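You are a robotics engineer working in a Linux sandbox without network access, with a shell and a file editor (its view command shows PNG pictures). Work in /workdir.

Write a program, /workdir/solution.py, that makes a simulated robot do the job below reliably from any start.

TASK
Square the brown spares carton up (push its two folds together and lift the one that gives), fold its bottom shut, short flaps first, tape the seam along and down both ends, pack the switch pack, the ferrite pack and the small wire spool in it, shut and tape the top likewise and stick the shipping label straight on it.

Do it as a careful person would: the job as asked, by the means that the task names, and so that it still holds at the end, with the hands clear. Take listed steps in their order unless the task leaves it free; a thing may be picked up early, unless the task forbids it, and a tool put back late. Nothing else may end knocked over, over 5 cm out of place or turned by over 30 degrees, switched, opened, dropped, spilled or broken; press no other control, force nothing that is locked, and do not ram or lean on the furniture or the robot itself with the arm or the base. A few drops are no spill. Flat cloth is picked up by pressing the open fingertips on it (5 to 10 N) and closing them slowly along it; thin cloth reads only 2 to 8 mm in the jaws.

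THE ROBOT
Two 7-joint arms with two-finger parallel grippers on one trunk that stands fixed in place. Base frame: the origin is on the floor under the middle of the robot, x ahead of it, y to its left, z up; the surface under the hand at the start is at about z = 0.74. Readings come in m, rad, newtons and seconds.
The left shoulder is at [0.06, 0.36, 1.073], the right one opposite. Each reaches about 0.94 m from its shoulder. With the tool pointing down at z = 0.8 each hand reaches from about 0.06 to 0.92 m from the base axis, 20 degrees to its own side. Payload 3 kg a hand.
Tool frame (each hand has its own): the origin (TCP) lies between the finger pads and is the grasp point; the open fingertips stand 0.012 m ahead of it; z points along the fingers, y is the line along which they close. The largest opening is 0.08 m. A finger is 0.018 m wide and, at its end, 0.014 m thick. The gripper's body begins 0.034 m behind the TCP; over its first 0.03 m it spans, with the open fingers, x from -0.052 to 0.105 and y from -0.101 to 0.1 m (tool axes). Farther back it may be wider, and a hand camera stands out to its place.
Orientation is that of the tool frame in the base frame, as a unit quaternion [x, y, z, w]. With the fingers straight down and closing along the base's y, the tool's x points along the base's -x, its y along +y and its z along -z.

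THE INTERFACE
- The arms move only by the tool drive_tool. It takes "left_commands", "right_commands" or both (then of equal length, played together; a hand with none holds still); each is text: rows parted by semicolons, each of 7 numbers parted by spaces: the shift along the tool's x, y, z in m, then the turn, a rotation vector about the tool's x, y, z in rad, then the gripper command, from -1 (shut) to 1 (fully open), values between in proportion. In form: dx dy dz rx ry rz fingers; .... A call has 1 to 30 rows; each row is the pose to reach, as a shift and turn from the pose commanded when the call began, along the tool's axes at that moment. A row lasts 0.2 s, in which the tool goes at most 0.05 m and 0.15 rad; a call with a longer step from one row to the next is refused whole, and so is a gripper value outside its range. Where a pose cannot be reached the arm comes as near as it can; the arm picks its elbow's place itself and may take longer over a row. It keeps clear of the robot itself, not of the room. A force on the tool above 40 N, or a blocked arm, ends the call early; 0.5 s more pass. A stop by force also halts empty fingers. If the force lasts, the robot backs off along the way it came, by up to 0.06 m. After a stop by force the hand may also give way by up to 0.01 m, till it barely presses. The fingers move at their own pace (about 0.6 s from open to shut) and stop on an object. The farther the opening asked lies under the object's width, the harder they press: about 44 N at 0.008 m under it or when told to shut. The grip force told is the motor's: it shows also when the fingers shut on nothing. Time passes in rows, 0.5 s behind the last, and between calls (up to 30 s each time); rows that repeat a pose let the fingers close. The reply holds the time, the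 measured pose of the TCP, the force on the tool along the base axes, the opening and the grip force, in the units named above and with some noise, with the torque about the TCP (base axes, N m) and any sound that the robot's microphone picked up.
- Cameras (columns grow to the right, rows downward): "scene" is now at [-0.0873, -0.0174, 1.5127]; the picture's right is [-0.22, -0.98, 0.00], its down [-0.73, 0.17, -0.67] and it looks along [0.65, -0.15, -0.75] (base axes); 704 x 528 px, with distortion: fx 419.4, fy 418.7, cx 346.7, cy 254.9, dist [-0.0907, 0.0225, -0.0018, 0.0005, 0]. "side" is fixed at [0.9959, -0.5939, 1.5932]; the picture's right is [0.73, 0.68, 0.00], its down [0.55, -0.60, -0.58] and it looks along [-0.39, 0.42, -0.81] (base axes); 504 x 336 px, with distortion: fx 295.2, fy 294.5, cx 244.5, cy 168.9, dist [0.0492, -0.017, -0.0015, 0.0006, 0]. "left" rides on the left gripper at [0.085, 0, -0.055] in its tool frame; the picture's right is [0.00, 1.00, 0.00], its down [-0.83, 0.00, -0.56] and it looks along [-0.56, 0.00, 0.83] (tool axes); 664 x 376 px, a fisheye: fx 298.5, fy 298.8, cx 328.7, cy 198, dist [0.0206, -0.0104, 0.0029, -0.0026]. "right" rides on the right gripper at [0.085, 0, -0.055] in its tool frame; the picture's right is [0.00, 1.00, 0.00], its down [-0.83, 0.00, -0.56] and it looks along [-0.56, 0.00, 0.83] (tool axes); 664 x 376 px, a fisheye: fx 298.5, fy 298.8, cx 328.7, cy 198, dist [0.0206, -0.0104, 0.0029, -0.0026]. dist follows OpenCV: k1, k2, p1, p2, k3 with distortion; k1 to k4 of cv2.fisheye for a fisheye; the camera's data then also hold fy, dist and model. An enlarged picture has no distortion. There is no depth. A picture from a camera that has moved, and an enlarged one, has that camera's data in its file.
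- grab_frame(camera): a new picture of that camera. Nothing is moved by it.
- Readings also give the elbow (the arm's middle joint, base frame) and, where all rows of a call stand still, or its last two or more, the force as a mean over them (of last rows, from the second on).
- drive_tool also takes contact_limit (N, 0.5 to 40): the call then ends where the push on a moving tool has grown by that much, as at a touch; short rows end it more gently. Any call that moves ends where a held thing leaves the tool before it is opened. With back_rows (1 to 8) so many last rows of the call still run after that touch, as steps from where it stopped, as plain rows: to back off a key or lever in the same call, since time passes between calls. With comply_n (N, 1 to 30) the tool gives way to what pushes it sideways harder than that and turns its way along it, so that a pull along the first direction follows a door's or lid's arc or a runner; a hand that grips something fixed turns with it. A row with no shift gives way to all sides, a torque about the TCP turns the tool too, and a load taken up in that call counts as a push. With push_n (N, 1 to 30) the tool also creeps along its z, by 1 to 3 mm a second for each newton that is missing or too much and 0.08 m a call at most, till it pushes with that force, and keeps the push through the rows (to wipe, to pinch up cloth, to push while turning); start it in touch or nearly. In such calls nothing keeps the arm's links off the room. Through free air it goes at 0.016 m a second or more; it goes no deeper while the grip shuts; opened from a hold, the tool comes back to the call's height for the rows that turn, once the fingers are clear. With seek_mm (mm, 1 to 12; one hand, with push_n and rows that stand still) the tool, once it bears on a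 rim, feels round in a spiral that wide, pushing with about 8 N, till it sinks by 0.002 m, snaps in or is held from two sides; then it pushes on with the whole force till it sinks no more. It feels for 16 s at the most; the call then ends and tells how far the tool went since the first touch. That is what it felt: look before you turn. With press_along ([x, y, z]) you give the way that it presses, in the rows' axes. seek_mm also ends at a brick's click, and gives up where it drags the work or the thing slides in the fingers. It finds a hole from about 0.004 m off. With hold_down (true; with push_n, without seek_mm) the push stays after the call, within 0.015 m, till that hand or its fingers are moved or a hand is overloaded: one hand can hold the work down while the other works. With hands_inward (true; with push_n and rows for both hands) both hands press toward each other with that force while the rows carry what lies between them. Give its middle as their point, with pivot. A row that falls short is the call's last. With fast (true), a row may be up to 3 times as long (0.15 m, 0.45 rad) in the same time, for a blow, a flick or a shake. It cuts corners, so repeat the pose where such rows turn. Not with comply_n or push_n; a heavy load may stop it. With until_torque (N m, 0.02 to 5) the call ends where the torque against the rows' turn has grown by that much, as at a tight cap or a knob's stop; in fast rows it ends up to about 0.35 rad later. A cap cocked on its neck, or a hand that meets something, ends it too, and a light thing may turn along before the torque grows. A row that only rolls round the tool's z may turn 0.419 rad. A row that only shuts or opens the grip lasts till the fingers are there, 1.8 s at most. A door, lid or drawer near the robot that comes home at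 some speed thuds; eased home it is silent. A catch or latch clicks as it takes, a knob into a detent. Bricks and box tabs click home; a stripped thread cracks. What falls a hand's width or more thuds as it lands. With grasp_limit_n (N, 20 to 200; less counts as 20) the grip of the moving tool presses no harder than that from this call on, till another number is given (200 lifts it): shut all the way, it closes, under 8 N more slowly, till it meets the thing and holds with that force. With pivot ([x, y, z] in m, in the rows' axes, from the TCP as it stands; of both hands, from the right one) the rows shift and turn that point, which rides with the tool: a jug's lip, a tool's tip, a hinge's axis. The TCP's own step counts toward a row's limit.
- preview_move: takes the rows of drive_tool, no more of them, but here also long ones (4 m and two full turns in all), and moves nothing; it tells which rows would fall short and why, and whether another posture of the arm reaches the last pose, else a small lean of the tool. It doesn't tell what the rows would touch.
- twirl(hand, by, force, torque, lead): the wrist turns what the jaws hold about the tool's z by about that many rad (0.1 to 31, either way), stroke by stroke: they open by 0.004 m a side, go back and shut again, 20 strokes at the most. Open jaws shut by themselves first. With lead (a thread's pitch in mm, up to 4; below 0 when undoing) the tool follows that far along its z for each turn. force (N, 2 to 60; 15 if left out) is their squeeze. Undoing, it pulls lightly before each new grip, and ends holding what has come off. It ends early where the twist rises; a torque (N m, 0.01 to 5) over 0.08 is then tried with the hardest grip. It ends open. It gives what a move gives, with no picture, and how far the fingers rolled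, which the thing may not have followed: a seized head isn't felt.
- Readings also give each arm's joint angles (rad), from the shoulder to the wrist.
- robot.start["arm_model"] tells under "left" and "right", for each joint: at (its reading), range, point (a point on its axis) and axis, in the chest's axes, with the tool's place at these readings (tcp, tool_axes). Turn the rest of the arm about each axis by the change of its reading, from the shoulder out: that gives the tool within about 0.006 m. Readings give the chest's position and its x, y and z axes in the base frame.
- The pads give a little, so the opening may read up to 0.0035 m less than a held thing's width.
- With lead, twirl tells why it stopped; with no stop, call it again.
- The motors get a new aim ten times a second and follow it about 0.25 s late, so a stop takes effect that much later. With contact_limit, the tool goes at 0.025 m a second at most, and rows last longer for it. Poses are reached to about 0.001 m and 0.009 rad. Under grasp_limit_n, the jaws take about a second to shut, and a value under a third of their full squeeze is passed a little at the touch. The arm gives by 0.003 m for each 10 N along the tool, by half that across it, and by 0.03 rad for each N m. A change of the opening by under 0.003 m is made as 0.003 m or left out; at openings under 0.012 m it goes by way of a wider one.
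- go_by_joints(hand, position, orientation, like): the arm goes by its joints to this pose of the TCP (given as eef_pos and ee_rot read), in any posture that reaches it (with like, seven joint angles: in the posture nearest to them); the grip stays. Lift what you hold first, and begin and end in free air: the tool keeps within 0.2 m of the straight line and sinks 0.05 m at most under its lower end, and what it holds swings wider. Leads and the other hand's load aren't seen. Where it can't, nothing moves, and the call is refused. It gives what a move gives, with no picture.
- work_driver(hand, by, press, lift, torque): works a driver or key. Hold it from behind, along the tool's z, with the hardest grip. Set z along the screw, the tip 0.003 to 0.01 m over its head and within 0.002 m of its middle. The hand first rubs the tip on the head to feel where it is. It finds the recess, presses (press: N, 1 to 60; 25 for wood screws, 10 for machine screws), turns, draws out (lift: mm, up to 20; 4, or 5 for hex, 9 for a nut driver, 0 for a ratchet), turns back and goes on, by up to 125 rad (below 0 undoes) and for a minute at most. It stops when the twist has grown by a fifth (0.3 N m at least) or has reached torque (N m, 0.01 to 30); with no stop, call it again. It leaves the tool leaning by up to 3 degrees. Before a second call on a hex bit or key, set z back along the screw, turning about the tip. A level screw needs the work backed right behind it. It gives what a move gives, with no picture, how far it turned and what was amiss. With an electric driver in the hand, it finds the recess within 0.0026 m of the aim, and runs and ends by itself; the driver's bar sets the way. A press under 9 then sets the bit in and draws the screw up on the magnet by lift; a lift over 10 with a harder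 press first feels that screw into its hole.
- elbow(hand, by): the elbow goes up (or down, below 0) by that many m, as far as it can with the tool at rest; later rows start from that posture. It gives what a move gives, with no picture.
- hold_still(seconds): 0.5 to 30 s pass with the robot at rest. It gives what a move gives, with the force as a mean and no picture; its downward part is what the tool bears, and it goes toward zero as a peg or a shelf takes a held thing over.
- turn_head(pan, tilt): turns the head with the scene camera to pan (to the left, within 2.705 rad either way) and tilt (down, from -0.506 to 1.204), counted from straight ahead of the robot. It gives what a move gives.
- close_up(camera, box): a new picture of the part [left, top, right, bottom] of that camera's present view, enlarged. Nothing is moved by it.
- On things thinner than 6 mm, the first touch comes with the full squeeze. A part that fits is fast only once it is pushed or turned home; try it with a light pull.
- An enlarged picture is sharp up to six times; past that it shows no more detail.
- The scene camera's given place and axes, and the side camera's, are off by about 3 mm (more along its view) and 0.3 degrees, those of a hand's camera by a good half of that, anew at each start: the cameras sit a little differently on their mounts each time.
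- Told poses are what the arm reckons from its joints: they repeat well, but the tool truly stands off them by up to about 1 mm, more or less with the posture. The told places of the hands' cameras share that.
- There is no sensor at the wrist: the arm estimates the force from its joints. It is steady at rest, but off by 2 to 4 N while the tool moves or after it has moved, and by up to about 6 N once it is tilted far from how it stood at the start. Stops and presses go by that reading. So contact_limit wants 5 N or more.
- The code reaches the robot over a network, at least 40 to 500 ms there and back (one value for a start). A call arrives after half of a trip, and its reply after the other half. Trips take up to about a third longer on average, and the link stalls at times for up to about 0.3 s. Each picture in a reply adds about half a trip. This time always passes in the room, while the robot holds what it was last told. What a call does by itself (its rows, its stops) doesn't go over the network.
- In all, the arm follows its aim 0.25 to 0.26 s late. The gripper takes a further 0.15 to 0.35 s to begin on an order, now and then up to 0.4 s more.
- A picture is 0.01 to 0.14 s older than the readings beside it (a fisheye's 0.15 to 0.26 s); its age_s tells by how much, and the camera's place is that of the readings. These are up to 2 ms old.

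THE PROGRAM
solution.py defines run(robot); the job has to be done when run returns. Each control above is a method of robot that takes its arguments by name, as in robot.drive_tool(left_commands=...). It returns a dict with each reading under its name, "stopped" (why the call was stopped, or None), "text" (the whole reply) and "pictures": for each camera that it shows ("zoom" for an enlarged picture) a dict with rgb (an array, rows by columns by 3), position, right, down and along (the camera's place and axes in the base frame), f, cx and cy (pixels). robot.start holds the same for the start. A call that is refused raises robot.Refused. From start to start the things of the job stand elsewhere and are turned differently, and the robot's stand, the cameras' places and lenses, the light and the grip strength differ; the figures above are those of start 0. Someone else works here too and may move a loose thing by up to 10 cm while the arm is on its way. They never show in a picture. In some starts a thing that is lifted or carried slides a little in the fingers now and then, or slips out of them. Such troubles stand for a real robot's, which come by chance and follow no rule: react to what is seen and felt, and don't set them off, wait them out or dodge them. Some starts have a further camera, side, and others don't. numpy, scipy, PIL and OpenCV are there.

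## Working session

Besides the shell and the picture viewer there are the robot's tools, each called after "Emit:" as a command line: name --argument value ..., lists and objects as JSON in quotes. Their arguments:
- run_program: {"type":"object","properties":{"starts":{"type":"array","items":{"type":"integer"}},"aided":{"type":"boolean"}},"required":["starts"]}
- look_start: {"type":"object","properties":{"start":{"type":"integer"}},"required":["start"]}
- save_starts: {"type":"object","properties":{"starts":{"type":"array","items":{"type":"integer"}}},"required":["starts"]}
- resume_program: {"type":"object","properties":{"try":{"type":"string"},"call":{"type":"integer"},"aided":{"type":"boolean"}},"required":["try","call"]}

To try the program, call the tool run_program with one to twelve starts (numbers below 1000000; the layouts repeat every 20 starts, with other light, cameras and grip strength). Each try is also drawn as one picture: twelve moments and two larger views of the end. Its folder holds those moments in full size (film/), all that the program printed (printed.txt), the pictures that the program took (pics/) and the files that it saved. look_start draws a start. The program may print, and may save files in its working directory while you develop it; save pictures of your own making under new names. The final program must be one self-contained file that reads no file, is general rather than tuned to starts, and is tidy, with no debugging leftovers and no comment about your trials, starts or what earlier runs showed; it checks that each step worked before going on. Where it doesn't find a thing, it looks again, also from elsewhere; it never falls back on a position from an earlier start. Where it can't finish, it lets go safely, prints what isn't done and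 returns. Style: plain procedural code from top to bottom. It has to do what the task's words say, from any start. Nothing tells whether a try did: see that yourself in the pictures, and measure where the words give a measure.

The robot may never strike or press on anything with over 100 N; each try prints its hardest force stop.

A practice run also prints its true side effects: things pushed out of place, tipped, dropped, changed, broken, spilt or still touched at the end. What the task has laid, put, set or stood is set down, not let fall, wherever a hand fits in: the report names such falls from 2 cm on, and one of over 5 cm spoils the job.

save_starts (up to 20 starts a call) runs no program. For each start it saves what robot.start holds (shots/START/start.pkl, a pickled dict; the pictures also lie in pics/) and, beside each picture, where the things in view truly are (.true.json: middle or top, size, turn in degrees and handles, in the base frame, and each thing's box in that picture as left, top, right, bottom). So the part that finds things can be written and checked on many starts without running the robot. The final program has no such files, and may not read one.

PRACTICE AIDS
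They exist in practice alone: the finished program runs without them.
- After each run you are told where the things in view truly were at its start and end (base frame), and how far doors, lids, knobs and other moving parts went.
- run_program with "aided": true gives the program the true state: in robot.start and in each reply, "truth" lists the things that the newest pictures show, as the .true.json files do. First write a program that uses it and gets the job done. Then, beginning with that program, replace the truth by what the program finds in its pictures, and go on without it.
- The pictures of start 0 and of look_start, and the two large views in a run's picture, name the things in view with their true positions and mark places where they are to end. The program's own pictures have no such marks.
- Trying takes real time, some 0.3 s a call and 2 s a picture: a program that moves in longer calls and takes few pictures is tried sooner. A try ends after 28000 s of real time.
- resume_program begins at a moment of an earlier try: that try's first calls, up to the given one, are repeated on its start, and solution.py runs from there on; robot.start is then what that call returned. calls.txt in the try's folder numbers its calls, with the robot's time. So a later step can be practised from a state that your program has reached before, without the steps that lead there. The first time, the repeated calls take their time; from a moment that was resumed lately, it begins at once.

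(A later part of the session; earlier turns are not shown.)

```bash
cd /workdir; sed -n 420,900p dev/p3_job.py
```

```text
def turn_gun_over():
    """Lifts the gun by the end of its handle, so that it swings down between the jaws, and lays it down the other way."""
    form, heading = lies['tape gun'], rot(Z, room['gun home'][2]) @ X
    roll = 0.42 * form['lie'][0] * (form['lie'][0] != 180)
    end = handle_end('gun home', FLAT_GUN)[0] + (0.035 if roll else 0.014) * Z

    def laying(angle, tilt, lift=0.0):
        s, c = sincos(angle)
        return end + 0.33 * (1 - s) * heading + (0.29 * c + (s - 1) * (end[2] - TABLE) + lift) * Z, lean(heading, tilt, -heading)

    def way(long_way):
        start = handle_end('tape gun', form)
        return {'right': [start] + swinging(up(start, 0.35), laying(30, 0, 0.11), long_way) + [laying(0, 58, 0.06)]
                + [laying(angle, np.interp(angle, [20, 90], [58, 20])) for angle in range(0, 91, 10)]
                + [(end, rot(heading, roll) @ laying(90, 20)[1])]}

    onward = way(*easiest(way, [(0,), (1,)]))['right'][1:]
    take_gun(lambda: handle_end('tape gun', form), onward, 'handle', 20)
    move('right', onward[0], step=0.02)
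    note('gun hangs')
    move('right', *onward[1:8], step=0.03)
    note('gun swung')
    move('right', *onward[8:], step=0.018)
    note('gun laid')
    release('right', 0.7)
    move('right', back(aim('right'), 0.06), up(back(aim('right'), 0.06), 0.08), step=0.02)
    room['tape gun'], lies['tape gun'] = room['gun home'], FLAT_GUN


def gun_way_out():
    """The shift after which the fallen gun lies beside the carton, well on the table and within the hand's reach."""
    roll, home = (vec(*room[place][:2], TABLE) for place in ('tape gun', 'gun home'))
    point, axes = gun_flat('tape gun') if lies['tape gun'] is FLAT_GUN else handle_end('tape gun', lies['tape gun'])
    across = box['axes'][:, 1]
    if (roll - box['foot']) @ across > -0.14:
        return across * ((box['foot'] - roll) @ across - 0.2)
    toward = (home - 0.06 * X - (roll + point) / 2) * vec(1, 1, 0)
    for length in np.arange(0, np.linalg.norm(toward), 0.01):
        place = point + length * unit(toward)
        if (not crowding((place, axes)) and (place - box['foot']) @ across < -0.14 and place[0] > room['start'][0] - 0.13
                and np.linalg.norm(place[:2] - (0.06, -0.36)) < 0.74):
            return (length + 0.02) * unit(toward) * (length > 0)
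    return toward * (np.linalg.norm(toward) > 0.03)


def recover_gun():
    """Finds the gun where it has fallen, and lays it back as it lay."""
    state['gun grasp'] = gun_grasp(-0.009, 5)
    middle = vec(*(room['gun home'][:2] + box['foot'][:2]) / 2, 0, 0)
    for _ in range(7):
        clear_away(*HANDS)
        find('tape gun', [(form, middle) for form in FORMS['tape gun']], 0.4, range(-180, 180, 10))
        if gun_is_home():
            del room['gun home']
        elif gun_way_out().any():
            draw_clear('tape gun', 'right', 0.108 if lies['tape gun']['lie'][0] % 180 else 0.058, gun_way_out())
        elif lies['tape gun'] is FLAT_GUN:
            carry_gun_home()
        else:
            turn_gun_over()
        if 'gun home' not in room:
            return
    raise RuntimeError('the tape gun is not back in its place')


# ---------------------------------------------------------------- taping

def roll_on_wall(end, tilt, stations):
    """Rolls on an end wall; at each station it tries the heights, pressing in ever more, till the tape is heard to come."""
    move('right', gun_at(end * (END + 0.009), stations[0][0], tilt), step=0.01)
    free, gap = force('right'), -0.001
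    for heights in stations:
        state['heard'] = ''
        for height in heights:
            move('right', gun_at(end * (END + gap), height, tilt), step=0.007)
            note('roll %.3f %.4f %.1f %s' % (height, gap, end * (force('right') - free) @ box['axes'][:, 0], state['heard']), False)
            if 'rip' in state['heard']:
                break
            gap = max(gap - 0.0015, -0.014)
    return height, gap


def lay_tape():
    """Sticks the tape up the far end wall, along the seam and down the near wall, and cuts it."""
    def on_top(u, height=SKIN + 0.012):
        return gun_at(u, height, np.interp(u, [-0.1, 0, 0.1], [30, 0, -3]))

    def roll_on_top(places):
        height = roller_place()[1]
        move('right', *[on_top(u, height) for u in places], step=0.006, push_n=9, press_along=downward('right'))

    state['gun grasp'] = gun_grasp(-0.009, 5)
    upright = [up(gun_flat('tape gun'), 0.2), gun_at(0.6 - box['foot'][0], 0.07, 0, -0.12), gun_at(END + 0.012, 0.04, -3)]
    onward = [gun_at(END, -0.04, -3), on_top(0.1), on_top(0), on_top(-0.1), gun_at(-END - 0.01, 0, 52), gun_at(-END, -0.04, 52),
              gun_at(-END - 0.02, -0.04, 38), gun_at(-END - 0.02, 0.05, 38), gun_at(0.55 - box['foot'][0], 0.07, 0, -0.12)]
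    take_gun(lambda: gun_flat('tape gun'), upright + onward + upright[:1], 'tape gun', 200)
    move('right', *upright, step=0.03)
    check(see_gun_in_hand() < 0.008, 'the tape gun has slid in the jaws')
    bear_down('left', 19)
    note('gun upright')
    move('right', gun_at(END + 0.012, 0.02, -3))
    _, gap = roll_on_wall(1, -3, [[-0.041] * 7, [-0.028] * 3, [-0.01] * 3])
    move('right', gun_at(END + gap, 0.026, -3), on_top(0.1, 0.026), on_top(0.1, 0.016), step=0.008)
    play({'right': [aim('right')] * 12}, push_n=9, press_along=downward('right'))
    note('pressed %.4f %s' % (roller_place()[1], force('right')), False)
    roll_on_top([0.05])
    move('left', up(aim('left'), 0.015), step=0.008)
    move('left', holder(-0.04, 0.06, 0.015), holder(-0.04, 0.06, 0.002), step=0.015)
    bear_down('left', 19)
    roll_on_top(np.linspace(0.04, -0.1, 15))
    note('along %.4f' % roller_place()[1])
    move('right', gun_at(-0.108, roller_place()[1], 35), gun_at(-END - 0.004, 0.017, 45), gun_at(-END - 0.009, 0, 52), step=0.008)
    height, gap = roll_on_wall(-1, 52, [[-0.01] * 9, [-0.026] * 3, [-0.036, -0.039, -0.042, -0.045, -0.048]])
    state['heard'] = ''
    for tilt in (46, 42, 38, 34, 30):
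        move('right', gun_at(-END - gap - 0.001, height, tilt), step=0.005)
        note('cut %d %s' % (tilt, state['heard']), False)
        if 'snap' in state['heard']:
            break
    move('right', gun_at(-END - 0.015, height, tilt), step=0.008, slack=0.02)
    note('taped')
    see_gun_in_hand()


def shut():
    """Folds the upper flaps shut, short ones first, and tapes them."""
    others = [[0, 0, -54, -54], [48, 48, -54, -54], [88, 88, 49, -54], [88, 88, 49, 49], [88] * 4]
    if 'gun home' in room:
        see_standing(others=others)
        recover_gun()
    if state['try']:
        see_standing(others=others)
        if min(box['flaps']) > 80 and tape_is_whole():
            return
    box['top'] = box['rim'] + FLAP
    if max(box['flaps'][2:]) < 20:
        spread_long_flaps()
        crease_short_flaps()
    fold_long_flaps()
    lay_tape()
    put_gun_back()
    move('left', up(aim('left'), 0.02))
    check(tape_is_whole(), 'the tape has a gap')


# ---------------------------------------------------------------- turning it over and packing

def turn_over():
    """Rolls the carton upright between the fingertips of both hands, with a new hold half way."""
    def at(hand, angle, height, lift, gap):
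        out = SIDE[hand] * Y
        axes = lean(out, 78.001 + 24 * angle / 180)
        edge = np.sign(-axes[:, 0] @ out) * 0.0088
        point = vec(-0.04, 0, height - TALL / 2) + out * (HALF_WIDTH + SKIN + gap) - axes @ vec(edge, 0, 0.012)
        point += edge * unit(axes[:, 0] - out * (axes[:, 0] @ out))
        s, c = sincos(angle)
        middle = (abs(s) * (HALF_LENGTH + SKIN) + abs(c) * TALL / 2 + lift) * Z
        return placed((rot(Y, angle) @ point + middle, rot(Y, angle) @ axes))

    if box['rim'] == HIGH_RIM:
        if state['try']:
            see_standing()
        high, low, squeeze = 0.15, 0.088, -0.003
        first = together(at, *[(angle, high, 0.015, squeeze) for angle in range(0, 91, 10)])
        second = together(at, *[(angle, low, 0.015, squeeze) for angle in range(90, 181, 10)])
        leaving = together(at, (180, low, 0, 0.01), (180, low, 0.03, 0.04), (180, low, 0.15, 0.06))
        bring(joined(together(at, (0, high, 0.1, 0.05), (0, high, 0, 0.04)), first, second, leaving), {'left': 1, 'right': 1})
        go(together(at, (0, high, 0, 0.04), (0, high, 0, 0.012)), step=0.03)
        go(together(at, (0, high, 0, squeeze)), step=0.005)
        note('squeezed')
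        go(first, step=0.025)
        go(together(at, (90, high, -0.001, squeeze)), step=0.006)
        note('on end')
        go(together(at, (90, high, 0, 0.008), (90, low, 0, 0.008)), step=0.012)
        go(together(at, (90, low, 0, squeeze)), step=0.005)
        go(second, step=0.025)
        go(together(at, (180, low, -0.001, squeeze)), step=0.006)
        box.update(rim=LOW_RIM, top=TALL, shear=180 - box['shear'], flaps=[0] * 4)
        go(leaving, step=0.02, slack=0.1)
    see_standing()
    spread_long_flaps()


GOODS = ('switch pack', 'ferrite pack', 'small wire spool')


def grasp_of(name, turn, leaning, values=None):
    x, y, own = room[name] if values is None else values
    return vec(x, y, TABLE + lies[name]['size'][2] + (0.002 if 'pack' in name else -0.002)), lean(rot(Z, own + turn) @ X, leaning)


def way_out(name, turn):
    """The least shift of a thing over the table after which the feeder and the carton leave the hand room to take it."""
    point, axes = grasp_of(name, turn, 0)
    others = [room[other][:2] for other in GOODS if other != name and other in room and other not in box['goods']]
    for length, direction in itertools.product(np.arange(0, 0.2, 0.01), range(0, 360, 30)):
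        by = length * rot(Z, direction) @ X
        crowded = any(np.linalg.norm((point + by)[:2] - other) < min(0.09, np.linalg.norm(point[:2] - other)) for other in others)
        if not crowding((point + by, axes)) and not crowded and (point + by)[0] >= min(point[0], room['start'][0] - 0.11):
            return by
    return 0 * X


def slot_for(name):
    """A pack goes to the emptier end of the carton, the spool onto a pack that lies flat."""
    packs = [(not flat, along) for other, (along, flat) in box['goods'].items() if 'pack' in other]
    if 'pack' not in name:
        return min(packs, key=lambda pack: pack[0])[1]
    return -0.051 if packs and packs[0][1] > 0 else 0.052


def find_goods(name):
    x, y, _ = room['start']
    if 'shipping label' not in room:
        find('shipping label', [(FORMS['shipping label'][0], vec(x + 0.1, y + 0.33, 0))], 0.2, range(-45, 46, 15))
    if state['try']:
        find(name, [(form, vec(x, y + 0.18, 0)) for form in FORMS[name]], 0.34, range(0, 180, 15))
    else:
        find(name, [(form, vec(x, y + 0.26, 0)) for form in FORMS[name][:2]], 0.22, range(0, 180, 15))


def pack(name):
    """Takes a thing from the table and sets it down in the carton, unless it has fallen in already."""
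    def inside(leaning):
        return placed((vec(along, 0, height + leaning / 3000), lean(-np.sign(along) * X, leaning)))

    def way(turn, leaning):
        grasp, above = grasp_of(name, turn, leaning), up(inside(leaning), 0.21 - height)
        half_way = mix(up(grasp_of(name, turn, leaning, found), 0.18), above, 0.5)
        return [up(grasp, 0.12), grasp, up(grasp, 0.16), half_way, above, inside(leaning)]

    def cost(hand, turn, leaning):
        return (plan({hand: way(turn, leaning)}, alone=True)[0] + 0.3 * (hand == 'right') + leaning / 50
                + 20 * np.linalg.norm(way_out(name, turn)))

    if state['try']:
        see_standing()
        if see_inside(name) is not None:
            box['goods'][name] = see_inside(name), False
            return
    find_goods(name)
    found, along, height = room[name], slot_for(name), 0.068 if 'pack' in name else 0.073
    turns = range(0, 360, 60 if lies[name] is FORMS['small wire spool'][0] else 180)
    hand, turn, leaning = min(itertools.product(HANDS, turns, (0, 15) if along > 0 else (0,)), key=lambda option: cost(*option))
    clear_away(OTHER[hand])
    opening = (lies[name]['size'][1] + 0.016) / 0.04 - 1
    bring({hand: way(turn, leaning)}, {hand: opening})
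    see_near(name, hand)
    by = way_out(name, turn)
    if by.any():
        draw_clear(name, hand, lies[name]['size'][2], by + 0.01 * unit(by))
        bring({hand: way(turn, leaning)}, {hand: opening})
    hover(name, hand, lambda: grasp_of(name, turn, leaning))
    check(np.linalg.norm(way_out(name, turn)) < 0.015, 'the hand has no room at the %s' % name)
    poses, size = way(turn, leaning), lies[name]['size']
    move(hand, up(poses[1], 0.025), step=0.02)
    come_to(hand, poses[1])
    take_hold(hand, name, size[1] - 0.006, size[1] + 0.003, 20)
    note('gripped')
    move(hand, up(poses[1], 0.02), step=0.01)
    move(hand, *poses[2:5])
    move(hand, up(poses[5], 0.05), step=0.03)
    move(hand, poses[5], contact_limit=12)
    note('inside')
    check(pose_of(hand)[0][2] < poses[5][0][2] + 0.022, 'the %s does not go down into the carton' % name)
    release(hand, opening)
    move(hand, poses[4])
    see_standing()
    check(see_inside(name) is not None, 'the %s does not show in the carton' % name)
    box['goods'][name] = along, size[2] < 0.04


# ---------------------------------------------------------------- labelling

LABEL_LANE = 0.037  # from the seam to the middle of the left flap


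def label_pinch(origin, axes, along, height, pitch):
    """The pose with the fingertips at that place of a label's own axes, pointing along it and down by pitch."""
    hand_axes = axes @ rot(Y, pitch - 90) @ lean(Y, state['label lean'])
    return origin + axes @ vec(along, 0, height) - 0.012 * hand_axes[:, 2], hand_axes


def on_feeder(*values):
    x, y, turn = room['shipping label']
    return label_pinch(vec(x, y, TABLE + 0.075), rot(Z, turn), *values)


def on_carton(*values):
    return label_pinch(on_box(0, LABEL_LANE, LOW_RIM + SKIN), box['axes'], *values)


def lay_label():
    """Peels the label off the feeder by its free end, lays it on from its far end, and holds it down to free the fingers."""
    def way(leaning):
        state['label lean'] = leaning
        return {'left': [on_feeder(-0.06, 0.12, 50), on_feeder(-0.06, 0.009, 38), on_feeder(-0.033, 0.009, 38),
                         on_feeder(-0.024, 0.04, 45), on_feeder(-0.024, 0.14, 55), on_carton(0.002, 0.11, 60),
                         on_carton(-0.028, 0.024, 55), on_carton(-0.076, 0.08, 55)],
                'right': [back(holding, 0.16)] * 6 + [holding] * 2}

    holding = placed(fingertip_at(vec(0.032, LABEL_LANE - 0.016, LOW_RIM + SKIN), Z, rot(Z, 30) @ lean(-Y, 45)))
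    leaning, = easiest(way, [(0,), (20,), (-20,)])
    bring(way(leaning), {'left': 0, 'right': -1})
    see_near('shipping label', 'left')
    poses = way(leaning)['left']
    move('left', up(poses[1], 0.04), poses[1], step=0.03)
    move('left', poses[2], step=0.01)
    set_grips({'left': -1}, grasp_limit_n=20)
    note('label pinched')
    move('left', poses[3], up(poses[3], 0.03), step=0.008)
    move('left', *poses[4:6], step=0.03)
    note('label over carton', zoom=True)
    move('left', on_carton(0.002, 0.08, 60), step=0.015)
    move('left', on_carton(0.002, 0.072, 60), on_carton(-0.012, 0.055, 60), on_carton(-0.024, 0.036, 58), poses[6], step=0.005)
    move('right', up(holding, 0.012), step=0.02)
    move('right', up(holding, 0.001), step=0.004)
    bear_down('right', 7)
    note('label held', zoom=True)
    set_grips({'left': -0.5})
    move('left', on_carton(-0.066, 0.03, 55), step=0.005)
    note('label freed', zoom=True)
    move('left', poses[7], step=0.02)
    move('right', up(holding, 0.012), back(holding, 0.1), step=0.02)


def see_stuck_label():
    """Looks down on the shut carton; gives the label's place and turn if it lies on top."""
    see_standing(doubt=(3, 2, 2, 2, 2))
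    guess = np.r_[on_box(0, LABEL_LANE, 0)[:2], bearing(box['axes'][:, 0])]
    values, match, _ = look_for([(FORMS['stuck label'][0], guess)], vec(0.02, 0.02, 10), HANDS, 0.06, range(-30, 31, 10), 0.7)
    return values if match > 0.5 else None


def stick_label():
    """Lays the label on the top and presses it down all over, from its middle outward."""
    def dabs(hand, height):
        middle, across = vec(*label[:2], height), rot(Z, label[2]) @ Y
        return [up((middle + off * across, lean(SIDE[hand] * across)), lift)
                for off in (0.026, 0.009, -0.009, -0.026) for lift in (0.008, 0.008, 0.004, 0.0015, 0, 0, 0, 0.008, 0.008)]

    label = see_stuck_label() if state['try'] else None
    if label is None:
        lay_label()
        label = see_stuck_label()
        check(label is not None, 'the label does not show on the carton')
    height = TABLE + LOW_RIM + SKIN + 0.012
    hand = min(HANDS, key=lambda hand: plan({hand: dabs(hand, height)[::9]}, alone=True)[0])
    first = dabs(hand, height)[0]
    clear_away(OTHER[hand])
    bring({hand: [up(first, 0.03), first]}, {hand: -1})
    move(hand, up(first, -0.005), step=0.008)
    play({hand: [aim(hand)] * 10}, push_n=6)
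    height = aim(hand)[0][2] - 0.0015
    for opening in (-1, -0.125, 0.75):
        move(hand, dabs(hand, height)[0], grip=opening, step=0.008)
        play({hand: dabs(hand, height)[:18]})
        note('smoothed')
        play({hand: dabs(hand, height)[18:]})
    label = see_stuck_label()
    check(label is not None and abs(wrap(label[2] - bearing(box['axes'][:, 0]), 180)) < 8, 'the label is not straight')


# ---------------------------------------------------------------- the job

def let_go():
    """Lays down what the hands still hold, frees them and takes them out of the way."""
    call('hold_still', seconds=1)
    state['aim'] = {hand: pose_of(hand) for hand in HANDS}
    for hand in ('right', 'left'):
        name, source, width = state['held'].get(hand, (None, None, 0))
        if name and reading(hand, 'width') > 0.75 * width:
            if name == 'tape gun':
                put_gun_back()
                continue
            move(hand, aloft(aim(hand)), aloft(source), up(source, 0.03), step=0.03, slack=0.1)
            move(hand, source, contact_limit=8)
        release(hand, min(1, (reading(hand, 'width') + 0.016) / 0.04 - 1))
        move(hand, up(back(aim(hand), 0.05), 0.01), step=0.015, slack=0.1)
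    box['top'] = max(box['top'], (box['rim'] + FLAP) * (box['top'] > 0.05))
    clear_away(*HANDS)


def attempt(step, *arguments):
    """Runs a step, and after a trouble frees the hands and runs it anew; tells whether it has worked."""
    for state['try'] in range(5):
        try:
            if state['try']:
                let_go()
            step(*arguments)
            return True
        except (RuntimeError, ValueError) as trouble:
            note('TROUBLE %s' % trouble)
            print('Trouble: %s.' % trouble)
    return False


STEPS = [('finding the carton and the tape gun', survey), ('squaring the carton up', set_up),
         ('shutting and taping the bottom', shut), ('turning the carton over', turn_over),
         *[('packing the ' + name, pack, name) for name in GOODS],
         ('shutting and taping the top', shut), ('sticking the label on', stick_label)]


def run(robot):
    state.update(robot=robot, reply=robot.start, heard='', held={}, grip=dict.fromkeys(HANDS, 1))
    state.update(aim={hand: pose_of(hand) for hand in HANDS}, limits=np.array(robot.start['arm_model']['left']['range']))
    for number, (_, *step) in enumerate(STEPS):
        if not attempt(*step):
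            print('Not done: %s.' % '; '.join(what for what, *_ in STEPS[number:]))
            break
    attempt(let_go)
```

```bash
cd /workdir; cat dev/p2_vision.py
```

```text
# ---------------------------------------------------------------- seeing
#
# A thing is a set of slabs (a centre and three half edges each) that follow from its values: x, y, turn, and
# for the carton its shear and flap angles. It is found by laying its outline on the colour edges in pictures.

BROWN, ORANGE, RED = vec(1, 0, -1), vec(0.7, -0.7, 0), vec(0.7, -1.4, 0.7)
BLUE, WHITE = vec(-1, 0, 1), vec(0.4, 0.4, 0.4)


def pixels(picture, points):
    """The columns and rows in which the points show; far outside for points out of view."""
    x, y, z = np.moveaxis((points - picture['position']) @ np.array([picture[k] for k in ('right', 'down', 'along')]).T, -1, 0)
    off = np.hypot(x, y) + 1e-9
    angle, k = np.arctan2(off, z), picture['dist']
    if picture['model'] == 'fisheye':
        scale = angle * np.polyval([*k[::-1], 1], angle ** 2) / off
        x, y, shown = x * scale, y * scale, angle < 1.08
    else:
        x, y, shown = x / z, y / z, angle < 1
        r2 = x * x + y * y
        scale = np.polyval([k[4], k[1], k[0], 1], r2)
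        x, y = x * scale + 2 * k[2] * x * y + k[3] * (r2 + 2 * x * x), y * scale + k[2] * (r2 + 2 * y * y) + 2 * k[3] * x * y
    return np.float32(np.where(shown, [picture['cx'] + picture['f'] * x, picture['cy'] + picture['fy'] * y], -9999))


def picture_of(camera):
    """A new picture, with the logarithm of its colours."""
    picture = call('grab_frame', camera=camera)['pictures'][camera]
    return dict(picture, name=camera, log=np.log(cv2.GaussianBlur(picture['rgb'].astype(np.float32), (0, 0), 0.7) + 8))


def pictures_of(*cameras):
    """New pictures whose colours are NaN where an arm is in the way."""
    pictures = [picture_of(camera) for camera in cameras]
    for picture in pictures:
        for hand in HANDS:
            centres, radii = arm_balls(hand, reading(hand, 'joint angles')[None])[0], BALLS[:, 4]
            if hand == picture['name']:
                (point, axes), half = pose_of(hand), reading(hand, 'width') / 2 + 0.007
                centres, radii = point + [axes @ vec(0, y, z) for y in (-half, half) for z in (0.003, -0.01, -0.023)], 0.012
            sizes = picture['f'] * radii / np.linalg.norm(centres - picture['position'], axis=1)
            for (column, row), size in zip(pixels(picture, centres).T, sizes):
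                cv2.circle(picture['log'], (int(column), int(row)), int(size), [np.nan] * 3, -1)
    return pictures


def tint_at(picture, colour, points):
    """How strongly the picture shows the colour at the points; NaN where it does not show them."""
    return (cv2.remap(picture['log'], *pixels(picture, points), cv2.INTER_LINEAR, borderValue=[np.nan] * 3) * colour).sum(-1)


def block(centre, size, turn=0):
    return [centre, *(rot(Z, turn) * size / 2).T]


def disc(centre, radius, height):
    return [block(centre, vec(2 * radius * 0.99, 2 * radius * 0.2, height), turn) for turn in np.arange(0, 180, 22.5)]


def on_table(slabs, values):
    slabs = np.array(slabs) @ rot(Z, values[2]).T
    slabs[:, 0] += (values[0], values[1], TABLE)
    return slabs


def carton_slabs(shear, upper, lower):
    """The carton about the middle of its walls; upper holds the angles of the near, far, left and right flap."""
    s, c = sincos(shear)
    slabs = []
    for (across, along, out, half), angle in zip([(-0.11 * X, 0.075 * vec(c, s, 0), vec(-s, c, 0), 0.042),
                                                  (0.11 * X, 0.075 * vec(c, s, 0), vec(s, -c, 0), 0.042),
                                                  (0.075 * vec(c, s, 0), 0.11 * X, Y, 0.0455),
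                                                  (-0.075 * vec(c, s, 0), 0.11 * X, -Y, 0.0455)], upper):
        middle = across + SKIN * out
        slabs.append([middle, along, SKIN * out, half * Z])
        for end, (sf, cf) in ((Z, sincos(angle)), (-Z, sincos(lower))):
            tip = (cf * end - sf * out) * FLAP / 2
            slabs.append([middle + half * end + tip, along * 0.985, SKIN * (cf * out + sf * end), tip])
    return np.array(slabs)


def lying_carton(values):
    s, c = sincos(values[3])
    slabs = carton_slabs(values[3], [0] * 4, 0) @ np.array([-Y, Z, -X])
    slabs[:, 0] += (0, -0.075 * c, 0.075 * s + 2 * SKIN)
    return on_table(slabs, values)


def standing_carton(values):
    slabs = carton_slabs(values[3], values[4:], 0 if box['rim'] == HIGH_RIM else 90)
    slabs[:, 0, 2] += box['rim'] - 0.0455
    return on_table(slabs, values)


def edge_marks(slabs):
    """Places along all edges: the slab's number, the edge's axis, and the shares of the slab's four vectors."""
    marks = []
    for number, axis in itertools.product(range(len(slabs)), range(3)):
        count = int(np.linalg.norm(slabs[number, 1 + axis]) / 0.004)
        for share, a, b in itertools.product((2 * np.arange(count) + 1) / max(count, 1) - 1, (-1, 1), (-1, 1)):
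            marks.append((number, axis, 1, *np.roll((share, a, b), axis)))
    marks = np.array(marks)
    return marks[:, 0].astype(int), marks[:, 1].astype(int), marks[:, 2:]


def form_of(shape, parts, **facts):
    """A form in which a thing may lie. Its parts are pairs of slabs and a colour; each shows against the later ones."""
    slabs, colours, ranks = zip(*[(slab, colour, rank) for rank, (part, colour) in enumerate(parts) for slab in part])
    marks = edge_marks(np.array(slabs))
    return dict(facts, shape=shape, marks=marks, colours=np.array(colours)[marks[0]], ranks=np.array(ranks))


def rigid(slabs, colour, **facts):
    return form_of(lambda values: on_table(slabs, values), [(slabs, colour)], **facts)


def pack_forms(colour, length, width, height):
    """A pack flat or on its side, showing by its top alone or as a whole."""
    return [rigid([block((size[2] - deep / 2) * Z, vec(*size[:2], deep))], colour, size=size)
            for size in (vec(length, width, height), vec(length, height, width)) for deep in (0.001, size[2])]


def gun_frame(values, roll, pitch, height):
    """The tape gun's origin and axes: x runs from the handle to the roller, z away from the side plate."""
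    axes = rot(Z, values[2]) @ rot(Y, pitch + values[3] * (roll != 0)) @ rot(X, roll)
    return vec(*values[:2], TABLE + height) - axes @ ROLL, axes


def gun_form(*lie):
    """The gun, rolled about its handle; its values are the place of the tape roll, the turn and a further pitch."""
    def shape(values):
        origin, axes = gun_frame(values, *lie)
        return np.array(red + tape + plate) @ axes.T + np.outer([1, 0, 0, 0], origin)

    red = [block(vec(-0.0875, -0.017, 0), vec(0.131, *size)) for size in ((0.022, 0.024), (0.012, 0.034))] + disc(ROLL, 0.036, 0.049)
    tape = disc(ROLL, 0.054, 0.048) + [block(vec(0.088, -0.054, 0), vec(0.12, 0.002, 0.048), -9.5)]
    plate = [[vec(0.0125, -0.003, -0.028), vec(0.0525, -0.004, 0), 0.031 * Y, 0.001 * Z],
             [vec(0.1, -0.028, -0.028), vec(0.045, -0.026, 0), vec(0.008, 0.015, 0), 0.001 * Z]]
    return form_of(shape, [(red, RED), (tape, BROWN), (plate, 0 * WHITE)], lie=lie)


ROLL, ROLLER = vec(0.037, 0.009, 0), vec(0.1425, -0.051, -0.001)  # in the gun's own axes
LYING, STANDING = (form_of(shape, [(carton_slabs(90, [0] * 4, 0), BROWN)]) for shape in (lying_carton, standing_carton))
FORMS = {'switch pack': pack_forms(WHITE, 0.1, 0.052, 0.034),
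         'ferrite pack': pack_forms(BLUE, 0.09, 0.05, 0.032),
         'small wire spool': [rigid(disc(0.031 * Z, 0.027, 0.002), WHITE, size=vec(0.054, 0.054, 0.032)),
                              rigid(np.array(disc(0.027 * Y, 0.023, 0.028)) @ rot(X, 90).T, RED, size=vec(0.054, 0.032, 0.054))],
         'shipping label': [rigid([block(0.075 * Z, vec(0.1, 0.07, 0.001))], WHITE / 2.5)],
         'stuck label': [rigid([block((LOW_RIM + SKIN) * Z, vec(0.1, 0.07, 0.001))], BLUE)],
         'tape gun': [gun_form(0, 0, 0.029), gun_form(180, -6, 0.032), gun_form(90, -6.8, 0.056), gun_form(-90, -21, 0.054)]}
FLAT_GUN = FORMS['tape gun'][0]


def marked(slabs, marks):
    return np.einsum('ij,ijk->ik', marks[2], slabs[marks[0]])


def rank_seen(form, slabs, eye, points):
    """Which part the line of sight through each point meets first; infinity where it meets none."""
    inverse = np.linalg.inv(slabs[:, 1:])
    origin, ray = (eye - slabs[:, :1]) @ inverse, (points - eye) @ inverse + 1e-12
    a, b = (-1 - origin) / ray, (1 - origin) / ray
    entry = np.minimum(a, b).max(2)
    met = entry < np.maximum(a, b).min(2)
    return np.where(met.any(0), form['ranks'][np.where(met, entry, np.inf).argmin(0)], np.inf)


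def outline(form, slabs, eye):
    """The marks that lie on a part's outline as seen from the eye: their numbers, places and outward normals."""
    marks = form['marks']
    points = marked(slabs, marks)
    normals = np.cross(slabs[marks[0], 1 + marks[1]], points - eye)
    normals /= np.linalg.norm(normals, axis=1, keepdims=True) + 1e-12
    sides = sum((rank_seen(form, slabs, eye, points + step * normals) <= form['ranks'][marks[0]]) * -np.sign(step)
                for step in (-0.005, -0.0008, 0.0008, 0.007))
    chosen = np.flatnonzero((abs(sides) == 2) & form['colours'].any(1))
    return chosen, points[chosen], normals[chosen] * np.sign(sides[chosen, None])


def search(form, pictures, guess, span, turns):
    """The values at which the outline matches best, within span of the guess and at the given turns."""
    step, best = max(0.008, span / 25), (-np.inf, guess)
    shifts = np.array([(x, y, 0) for x, y in itertools.product(np.arange(-span, span + 1e-6, step), repeat=2)])
    for turn in turns:
        values, score = guess + turn * np.eye(len(guess))[2], 0
        for picture in pictures:
            chosen, points, normals = (a[::1 + len(a) // 60] for a in outline(form, form['shape'](values), picture['position']))
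            inner, outer = (tint_at(picture, form['colours'][chosen], points + side * 0.8 * step * normals + shifts[:, None])
                            for side in (-1, 1))
            score = score + np.nan_to_num(np.interp(inner - outer, [-0.1, 0.3, 1.3, 1.7], [-0.1, 0.3, 0.3, 0.1]), nan=0.05).mean(1)
        if score.max() > best[0]:
            best = score.max(), values + np.r_[shifts[score.argmax(), :2], np.zeros(len(guess) - 2)]
    return best[1]


def fit(form, pictures, guess, spread):
    """Refines the values and the cameras' small offsets; also gives the share of the outline that is matched."""
    shape, marks, count = form['shape'], form['marks'], len(guess)
    doubt = np.r_[spread, np.repeat([0.008 if p['name'] == 'scene' else 0.0018 for p in pictures], 3)]
    state_of_fit = np.zeros(len(doubt))
    for span in (0.02, 0.014, 0.009, 0.006, 0.004, 0.004):
        values, offsets = guess + (state_of_fit * doubt)[:count], (state_of_fit * doubt)[count:].reshape(-1, 3)
        slabs, rows, misses, shown = shape(values), [], [], 0
        slopes = np.stack([marked(shape(values + 0.01 * d) - slabs, marks) * 100 for d in np.diag(spread)], 1)
        for number, (picture, offset) in enumerate(zip(pictures, offsets)):
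            chosen, points, normals = outline(form, slabs, picture['position'])
            if not len(chosen):
                continue
            steps, colour = np.linspace(-span, span, 41), form['colours'][chosen, None]
            across = (points + offset)[:, None] + steps[:, None] * normals[:, None]
            width = max(span / 6, 0.003 if picture['name'] == 'scene' else 0.001) * normals[:, None]
            drop = tint_at(picture, colour, across - width) - tint_at(picture, colour, across + width)
            shown += np.isfinite(drop[:, 20]).sum()
            drop = np.nan_to_num(drop)
            peak = (np.minimum(drop, 0.35) + 0.2 * drop - 0.1 * (steps / span) ** 2).argmax(1)
            good = (drop[np.arange(len(peak)), peak] > 0.15) & (abs(peak - 20) < 20)
            row = np.zeros((len(peak), len(doubt)))
            row[:, :count] = np.einsum('ijk,ik->ij', slopes[chosen], normals)
            row[:, count + 3 * number:count + 3 * number + 3] = normals * doubt[count + 3 * number]
            rows.append(row[good])
            misses.append(steps[peak[good]])
        if not rows:
            return guess, 0.0
        rows, misses, change = np.vstack(rows), np.concatenate(misses), 0 * state_of_fit
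        for tolerance in span * vec(1, 0.5, 0.3, 0.25, 0.25):
            weighted = rows.T / (1 + ((misses - rows @ change) / tolerance) ** 2) ** 2 / 0.003 ** 2
            change = np.linalg.solve(weighted @ rows + np.eye(len(doubt)), weighted @ misses - state_of_fit)
        state_of_fit = state_of_fit + change
    return guess + (state_of_fit * doubt)[:count], (abs(misses - rows @ change) < 0.002).sum() / max(shown, 20)


def look_for(choices, spread, cameras, span, turns, enough):
    """Fits each pair of a form and a guess, the likeliest first, and searches around them if none fits well enough."""
    state['pictures'] = pictures = pictures_of(*cameras)
    fits = [(*fit(form, pictures, guess, spread[:len(guess)]), form) for form, guess in choices]
    for form, guess in choices:
        if max(match for _, match, _ in fits) < enough:
            fits.append((*fit(form, pictures, search(form, pictures, guess, span, turns), spread[:len(guess)]), form))
    fits.sort(key=lambda result: result[1] + 0.1 * (result[2] is choices[0][0]))
    trace(pictures, fits)
    return fits[-1]


def face(point):
    ahead = point - vec(-0.1, 0, 1.5)
    call('turn_head', pan=float(np.arctan2(ahead[1], ahead[0])), tilt=float(np.arctan2(-ahead[2], np.hypot(*ahead[:2]))))


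def find(name, choices, span, turns):
    """Looks for a thing from the head, then with the hands out of the way, then also from a hand before and beside it."""
    x, y = choices[0][1][:2]
    hand = 'left' if y > -0.15 else 'right'
    before, beside = (vec(0.42, y, 1.15), lean(-X)), (vec(np.clip(x, 0.4, 0.6), y + 0.08 * SIDE[hand], 1.1), lean(SIDE[hand] * Y))
    for view, least in ((None, 0.8), (None, 0.7), (before, 0.6), (beside, 0.55)):
        if view:
            bring({hand: [view]}, {hand: 1})
        values, match, form = look_for(choices, vec(0.02, 0.02, 10, 8, 8, 8, 8, 8), ['scene', hand] if view else ['scene'], span, turns, 0.88)
        if match > least:
            room[name], lies[name] = values, form
            return
        clear_away(*HANDS)
        face(vec(x, y, TABLE))
    raise RuntimeError('the %s was not found' % name)


def see_near(name, hand):
    """Looks at a thing from the hand over it; gives how far it lies from where it was thought to."""
    choices = [(form, room[name]) for form in sorted(FORMS[name], key=lambda form: form is not lies[name])]
    values, match, form = look_for(choices, vec(0.02, 0.02, 10, 8), [hand], 0.11, range(-45, 46, 9), 0.66)
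    check(match > 0.58, 'the %s is not where it was' % name)
    shift = np.linalg.norm((values - room[name])[:2])
    room[name], lies[name] = values, form
    return shift


def box_values():
    return vec(*box['foot'][:2], bearing(box['axes'][:, 0]), box['shear'], *box['flaps'])


def put_box(values):
    box.update(foot=vec(*values[:2], TABLE), axes=rot(Z, values[2]), shear=values[3])


def see_lying(*shears, from_above=True):
    """Looks at the flat or opened carton; gives how far it lies from where it was thought to."""
    if from_above:
        bring({hand: [lookout(hand, 0, 0.17 * SIDE[hand] - 0.075, 0.26)] for hand in HANDS}, dict.fromkeys(HANDS, 1))
    before = box['foot']
    values, match, _ = look_for([(LYING, np.r_[box_values()[:3], shear]) for shear in shears],
                                vec(0.02, 0.02, 5, max(shears) / 4), HANDS + ('scene',), 0.14, range(-30, 31, 6), 0.75)
    check(match > 0.5, 'the carton was not seen lying')
    put_box(values)
    return np.linalg.norm(box['foot'] - before)


def see_standing(hands=HANDS, doubt=(3, 10, 10, 10, 10), others=(), **expected):
    """Looks down on the standing carton from its sides and from the head; others are further ways its flaps may stand."""
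    box.update(expected)
    if hands:
        bring({hand: [lookout(hand, 0, 0.12 * SIDE[hand], box['rim'] + 0.19)] for hand in hands}, dict.fromkeys(hands, 1))
    choices = [(STANDING, np.r_[box_values()[:4], flaps]) for flaps in (box['flaps'], *others)]
    values, match, _ = look_for(choices, vec(0.02, 0.02, 5, *doubt), (hands or HANDS) + ('scene',), 0.14, range(-30, 31, 10), 0.65)
    check(match > 0.5, 'the carton was not seen standing')
    put_box(values)
    box['flaps'] = values[4:]


def tape_is_whole():
    """Looks in from both ends at the seam and the end walls; all along, the tape shows redder than the card beside it."""
    path = [(u, SKIN) for u in np.arange(-0.1, 0.11, 0.02)] + [(HALF_LENGTH + SKIN, -down) for down in (0.012, 0.028, 0.047)]
    tints = []
    rise(['left'])
    for end in (-1, 1):
        bring({'right': [placed((vec(0.13 * end, -0.03, box['rim'] + 0.07), lean(end * X, 10)))]}, {'right': 1})
        see_standing((), (3, 2, 2, 4, 4), flaps=[90] * 4)
        across = np.outer([-0.04, -0.012, 0.012, 0.04], box['axes'][:, 1] + box['axes'][:, 0] / np.tan(np.radians(box['shear'])))
        points = np.array([on_box(end * u, 0, box['rim'] + z) + across for u, z in path])
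        tints.append(tint_at(state['pictures'][1], ORANGE, points) @ vec(-0.5, 0.5, 0.5, -0.5))
    near, far = tints
    note('tape %s' % ' / '.join(' '.join('%.0f' % (100 * v) for v in row) for row in tints), False)
    return not (np.r_[np.fmax(abs(near[:11]), abs(far[10::-1])), near[11:13], far[11:13]] < 0.03).any()


def see_inside(name):
    """Where along the carton the latest pictures show the thing's colour in it, if they do."""
    colour, level, least = {'switch pack': (BLUE, -0.3, 60), 'ferrite pack': (BLUE, 0.3, 40), 'small wire spool': (RED, 0.3, 4)}[name]
    grid = np.stack(np.meshgrid(np.arange(-0.1, 0.101, 0.004), np.arange(-0.064, 0.065, 0.004), [0.04]), -1)[:, :, 0]
    shown = np.zeros(grid.shape[:2], bool)
    for picture in state['pictures']:
        eye = (picture['position'] - box['foot']) @ box['axes']
        at_rim = grid + (eye - grid) * (LOW_RIM - 0.04) / (eye[2] - 0.04)
        shown |= (tint_at(picture, colour, grid @ box['axes'].T + box['foot']) > level) & (abs(at_rim[..., :2]) < (0.104, 0.07)).all(-1)
    note('inside %s %d' % (name, shown.sum()), False)
    return grid[shown, 0].mean() if shown.sum() >= least else None


def see_handle():
    """The depth of the gun's handle in the jaws and its tilt, from how wide it shows in the hand's camera."""
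    picture, (point, axes) = picture_of('right'), pose_of('right')
    eye = (picture['position'] - point) @ axes
    middles, steps = np.array([(x, 0, -0.022) for x in np.arange(0.01, 0.07, 0.002)]), np.arange(0, 0.05, 0.0001)[:, None]
    lit = tint_at(picture, WHITE / 1.2, middles[:, None] @ axes.T + point)[:, 0] > np.log(28)
    if lit.sum() < 22:  # the handle has swung against the camera and darkens its picture
        return -0.008, 13.5
    spans = sum(np.cumprod(tint_at(picture, RED, (middles[:, None] + steps * way) @ axes.T + point) > 0.2, 1).sum(1) * 0.0001
                for way in (Y, -Y))
    shown = np.flatnonzero(lit * np.cumprod(spans[::-1] > 0.008)[::-1])[2:]
    check(len(shown) > 7, 'the tape gun does not show in the jaws')
    slope, depth = np.polyfit(*(eye + (middles[shown] - eye) * 0.022 / spans[shown, None]).T[::2], 1)
    return depth + 0.0125, -np.degrees(np.arctan(slope))
```

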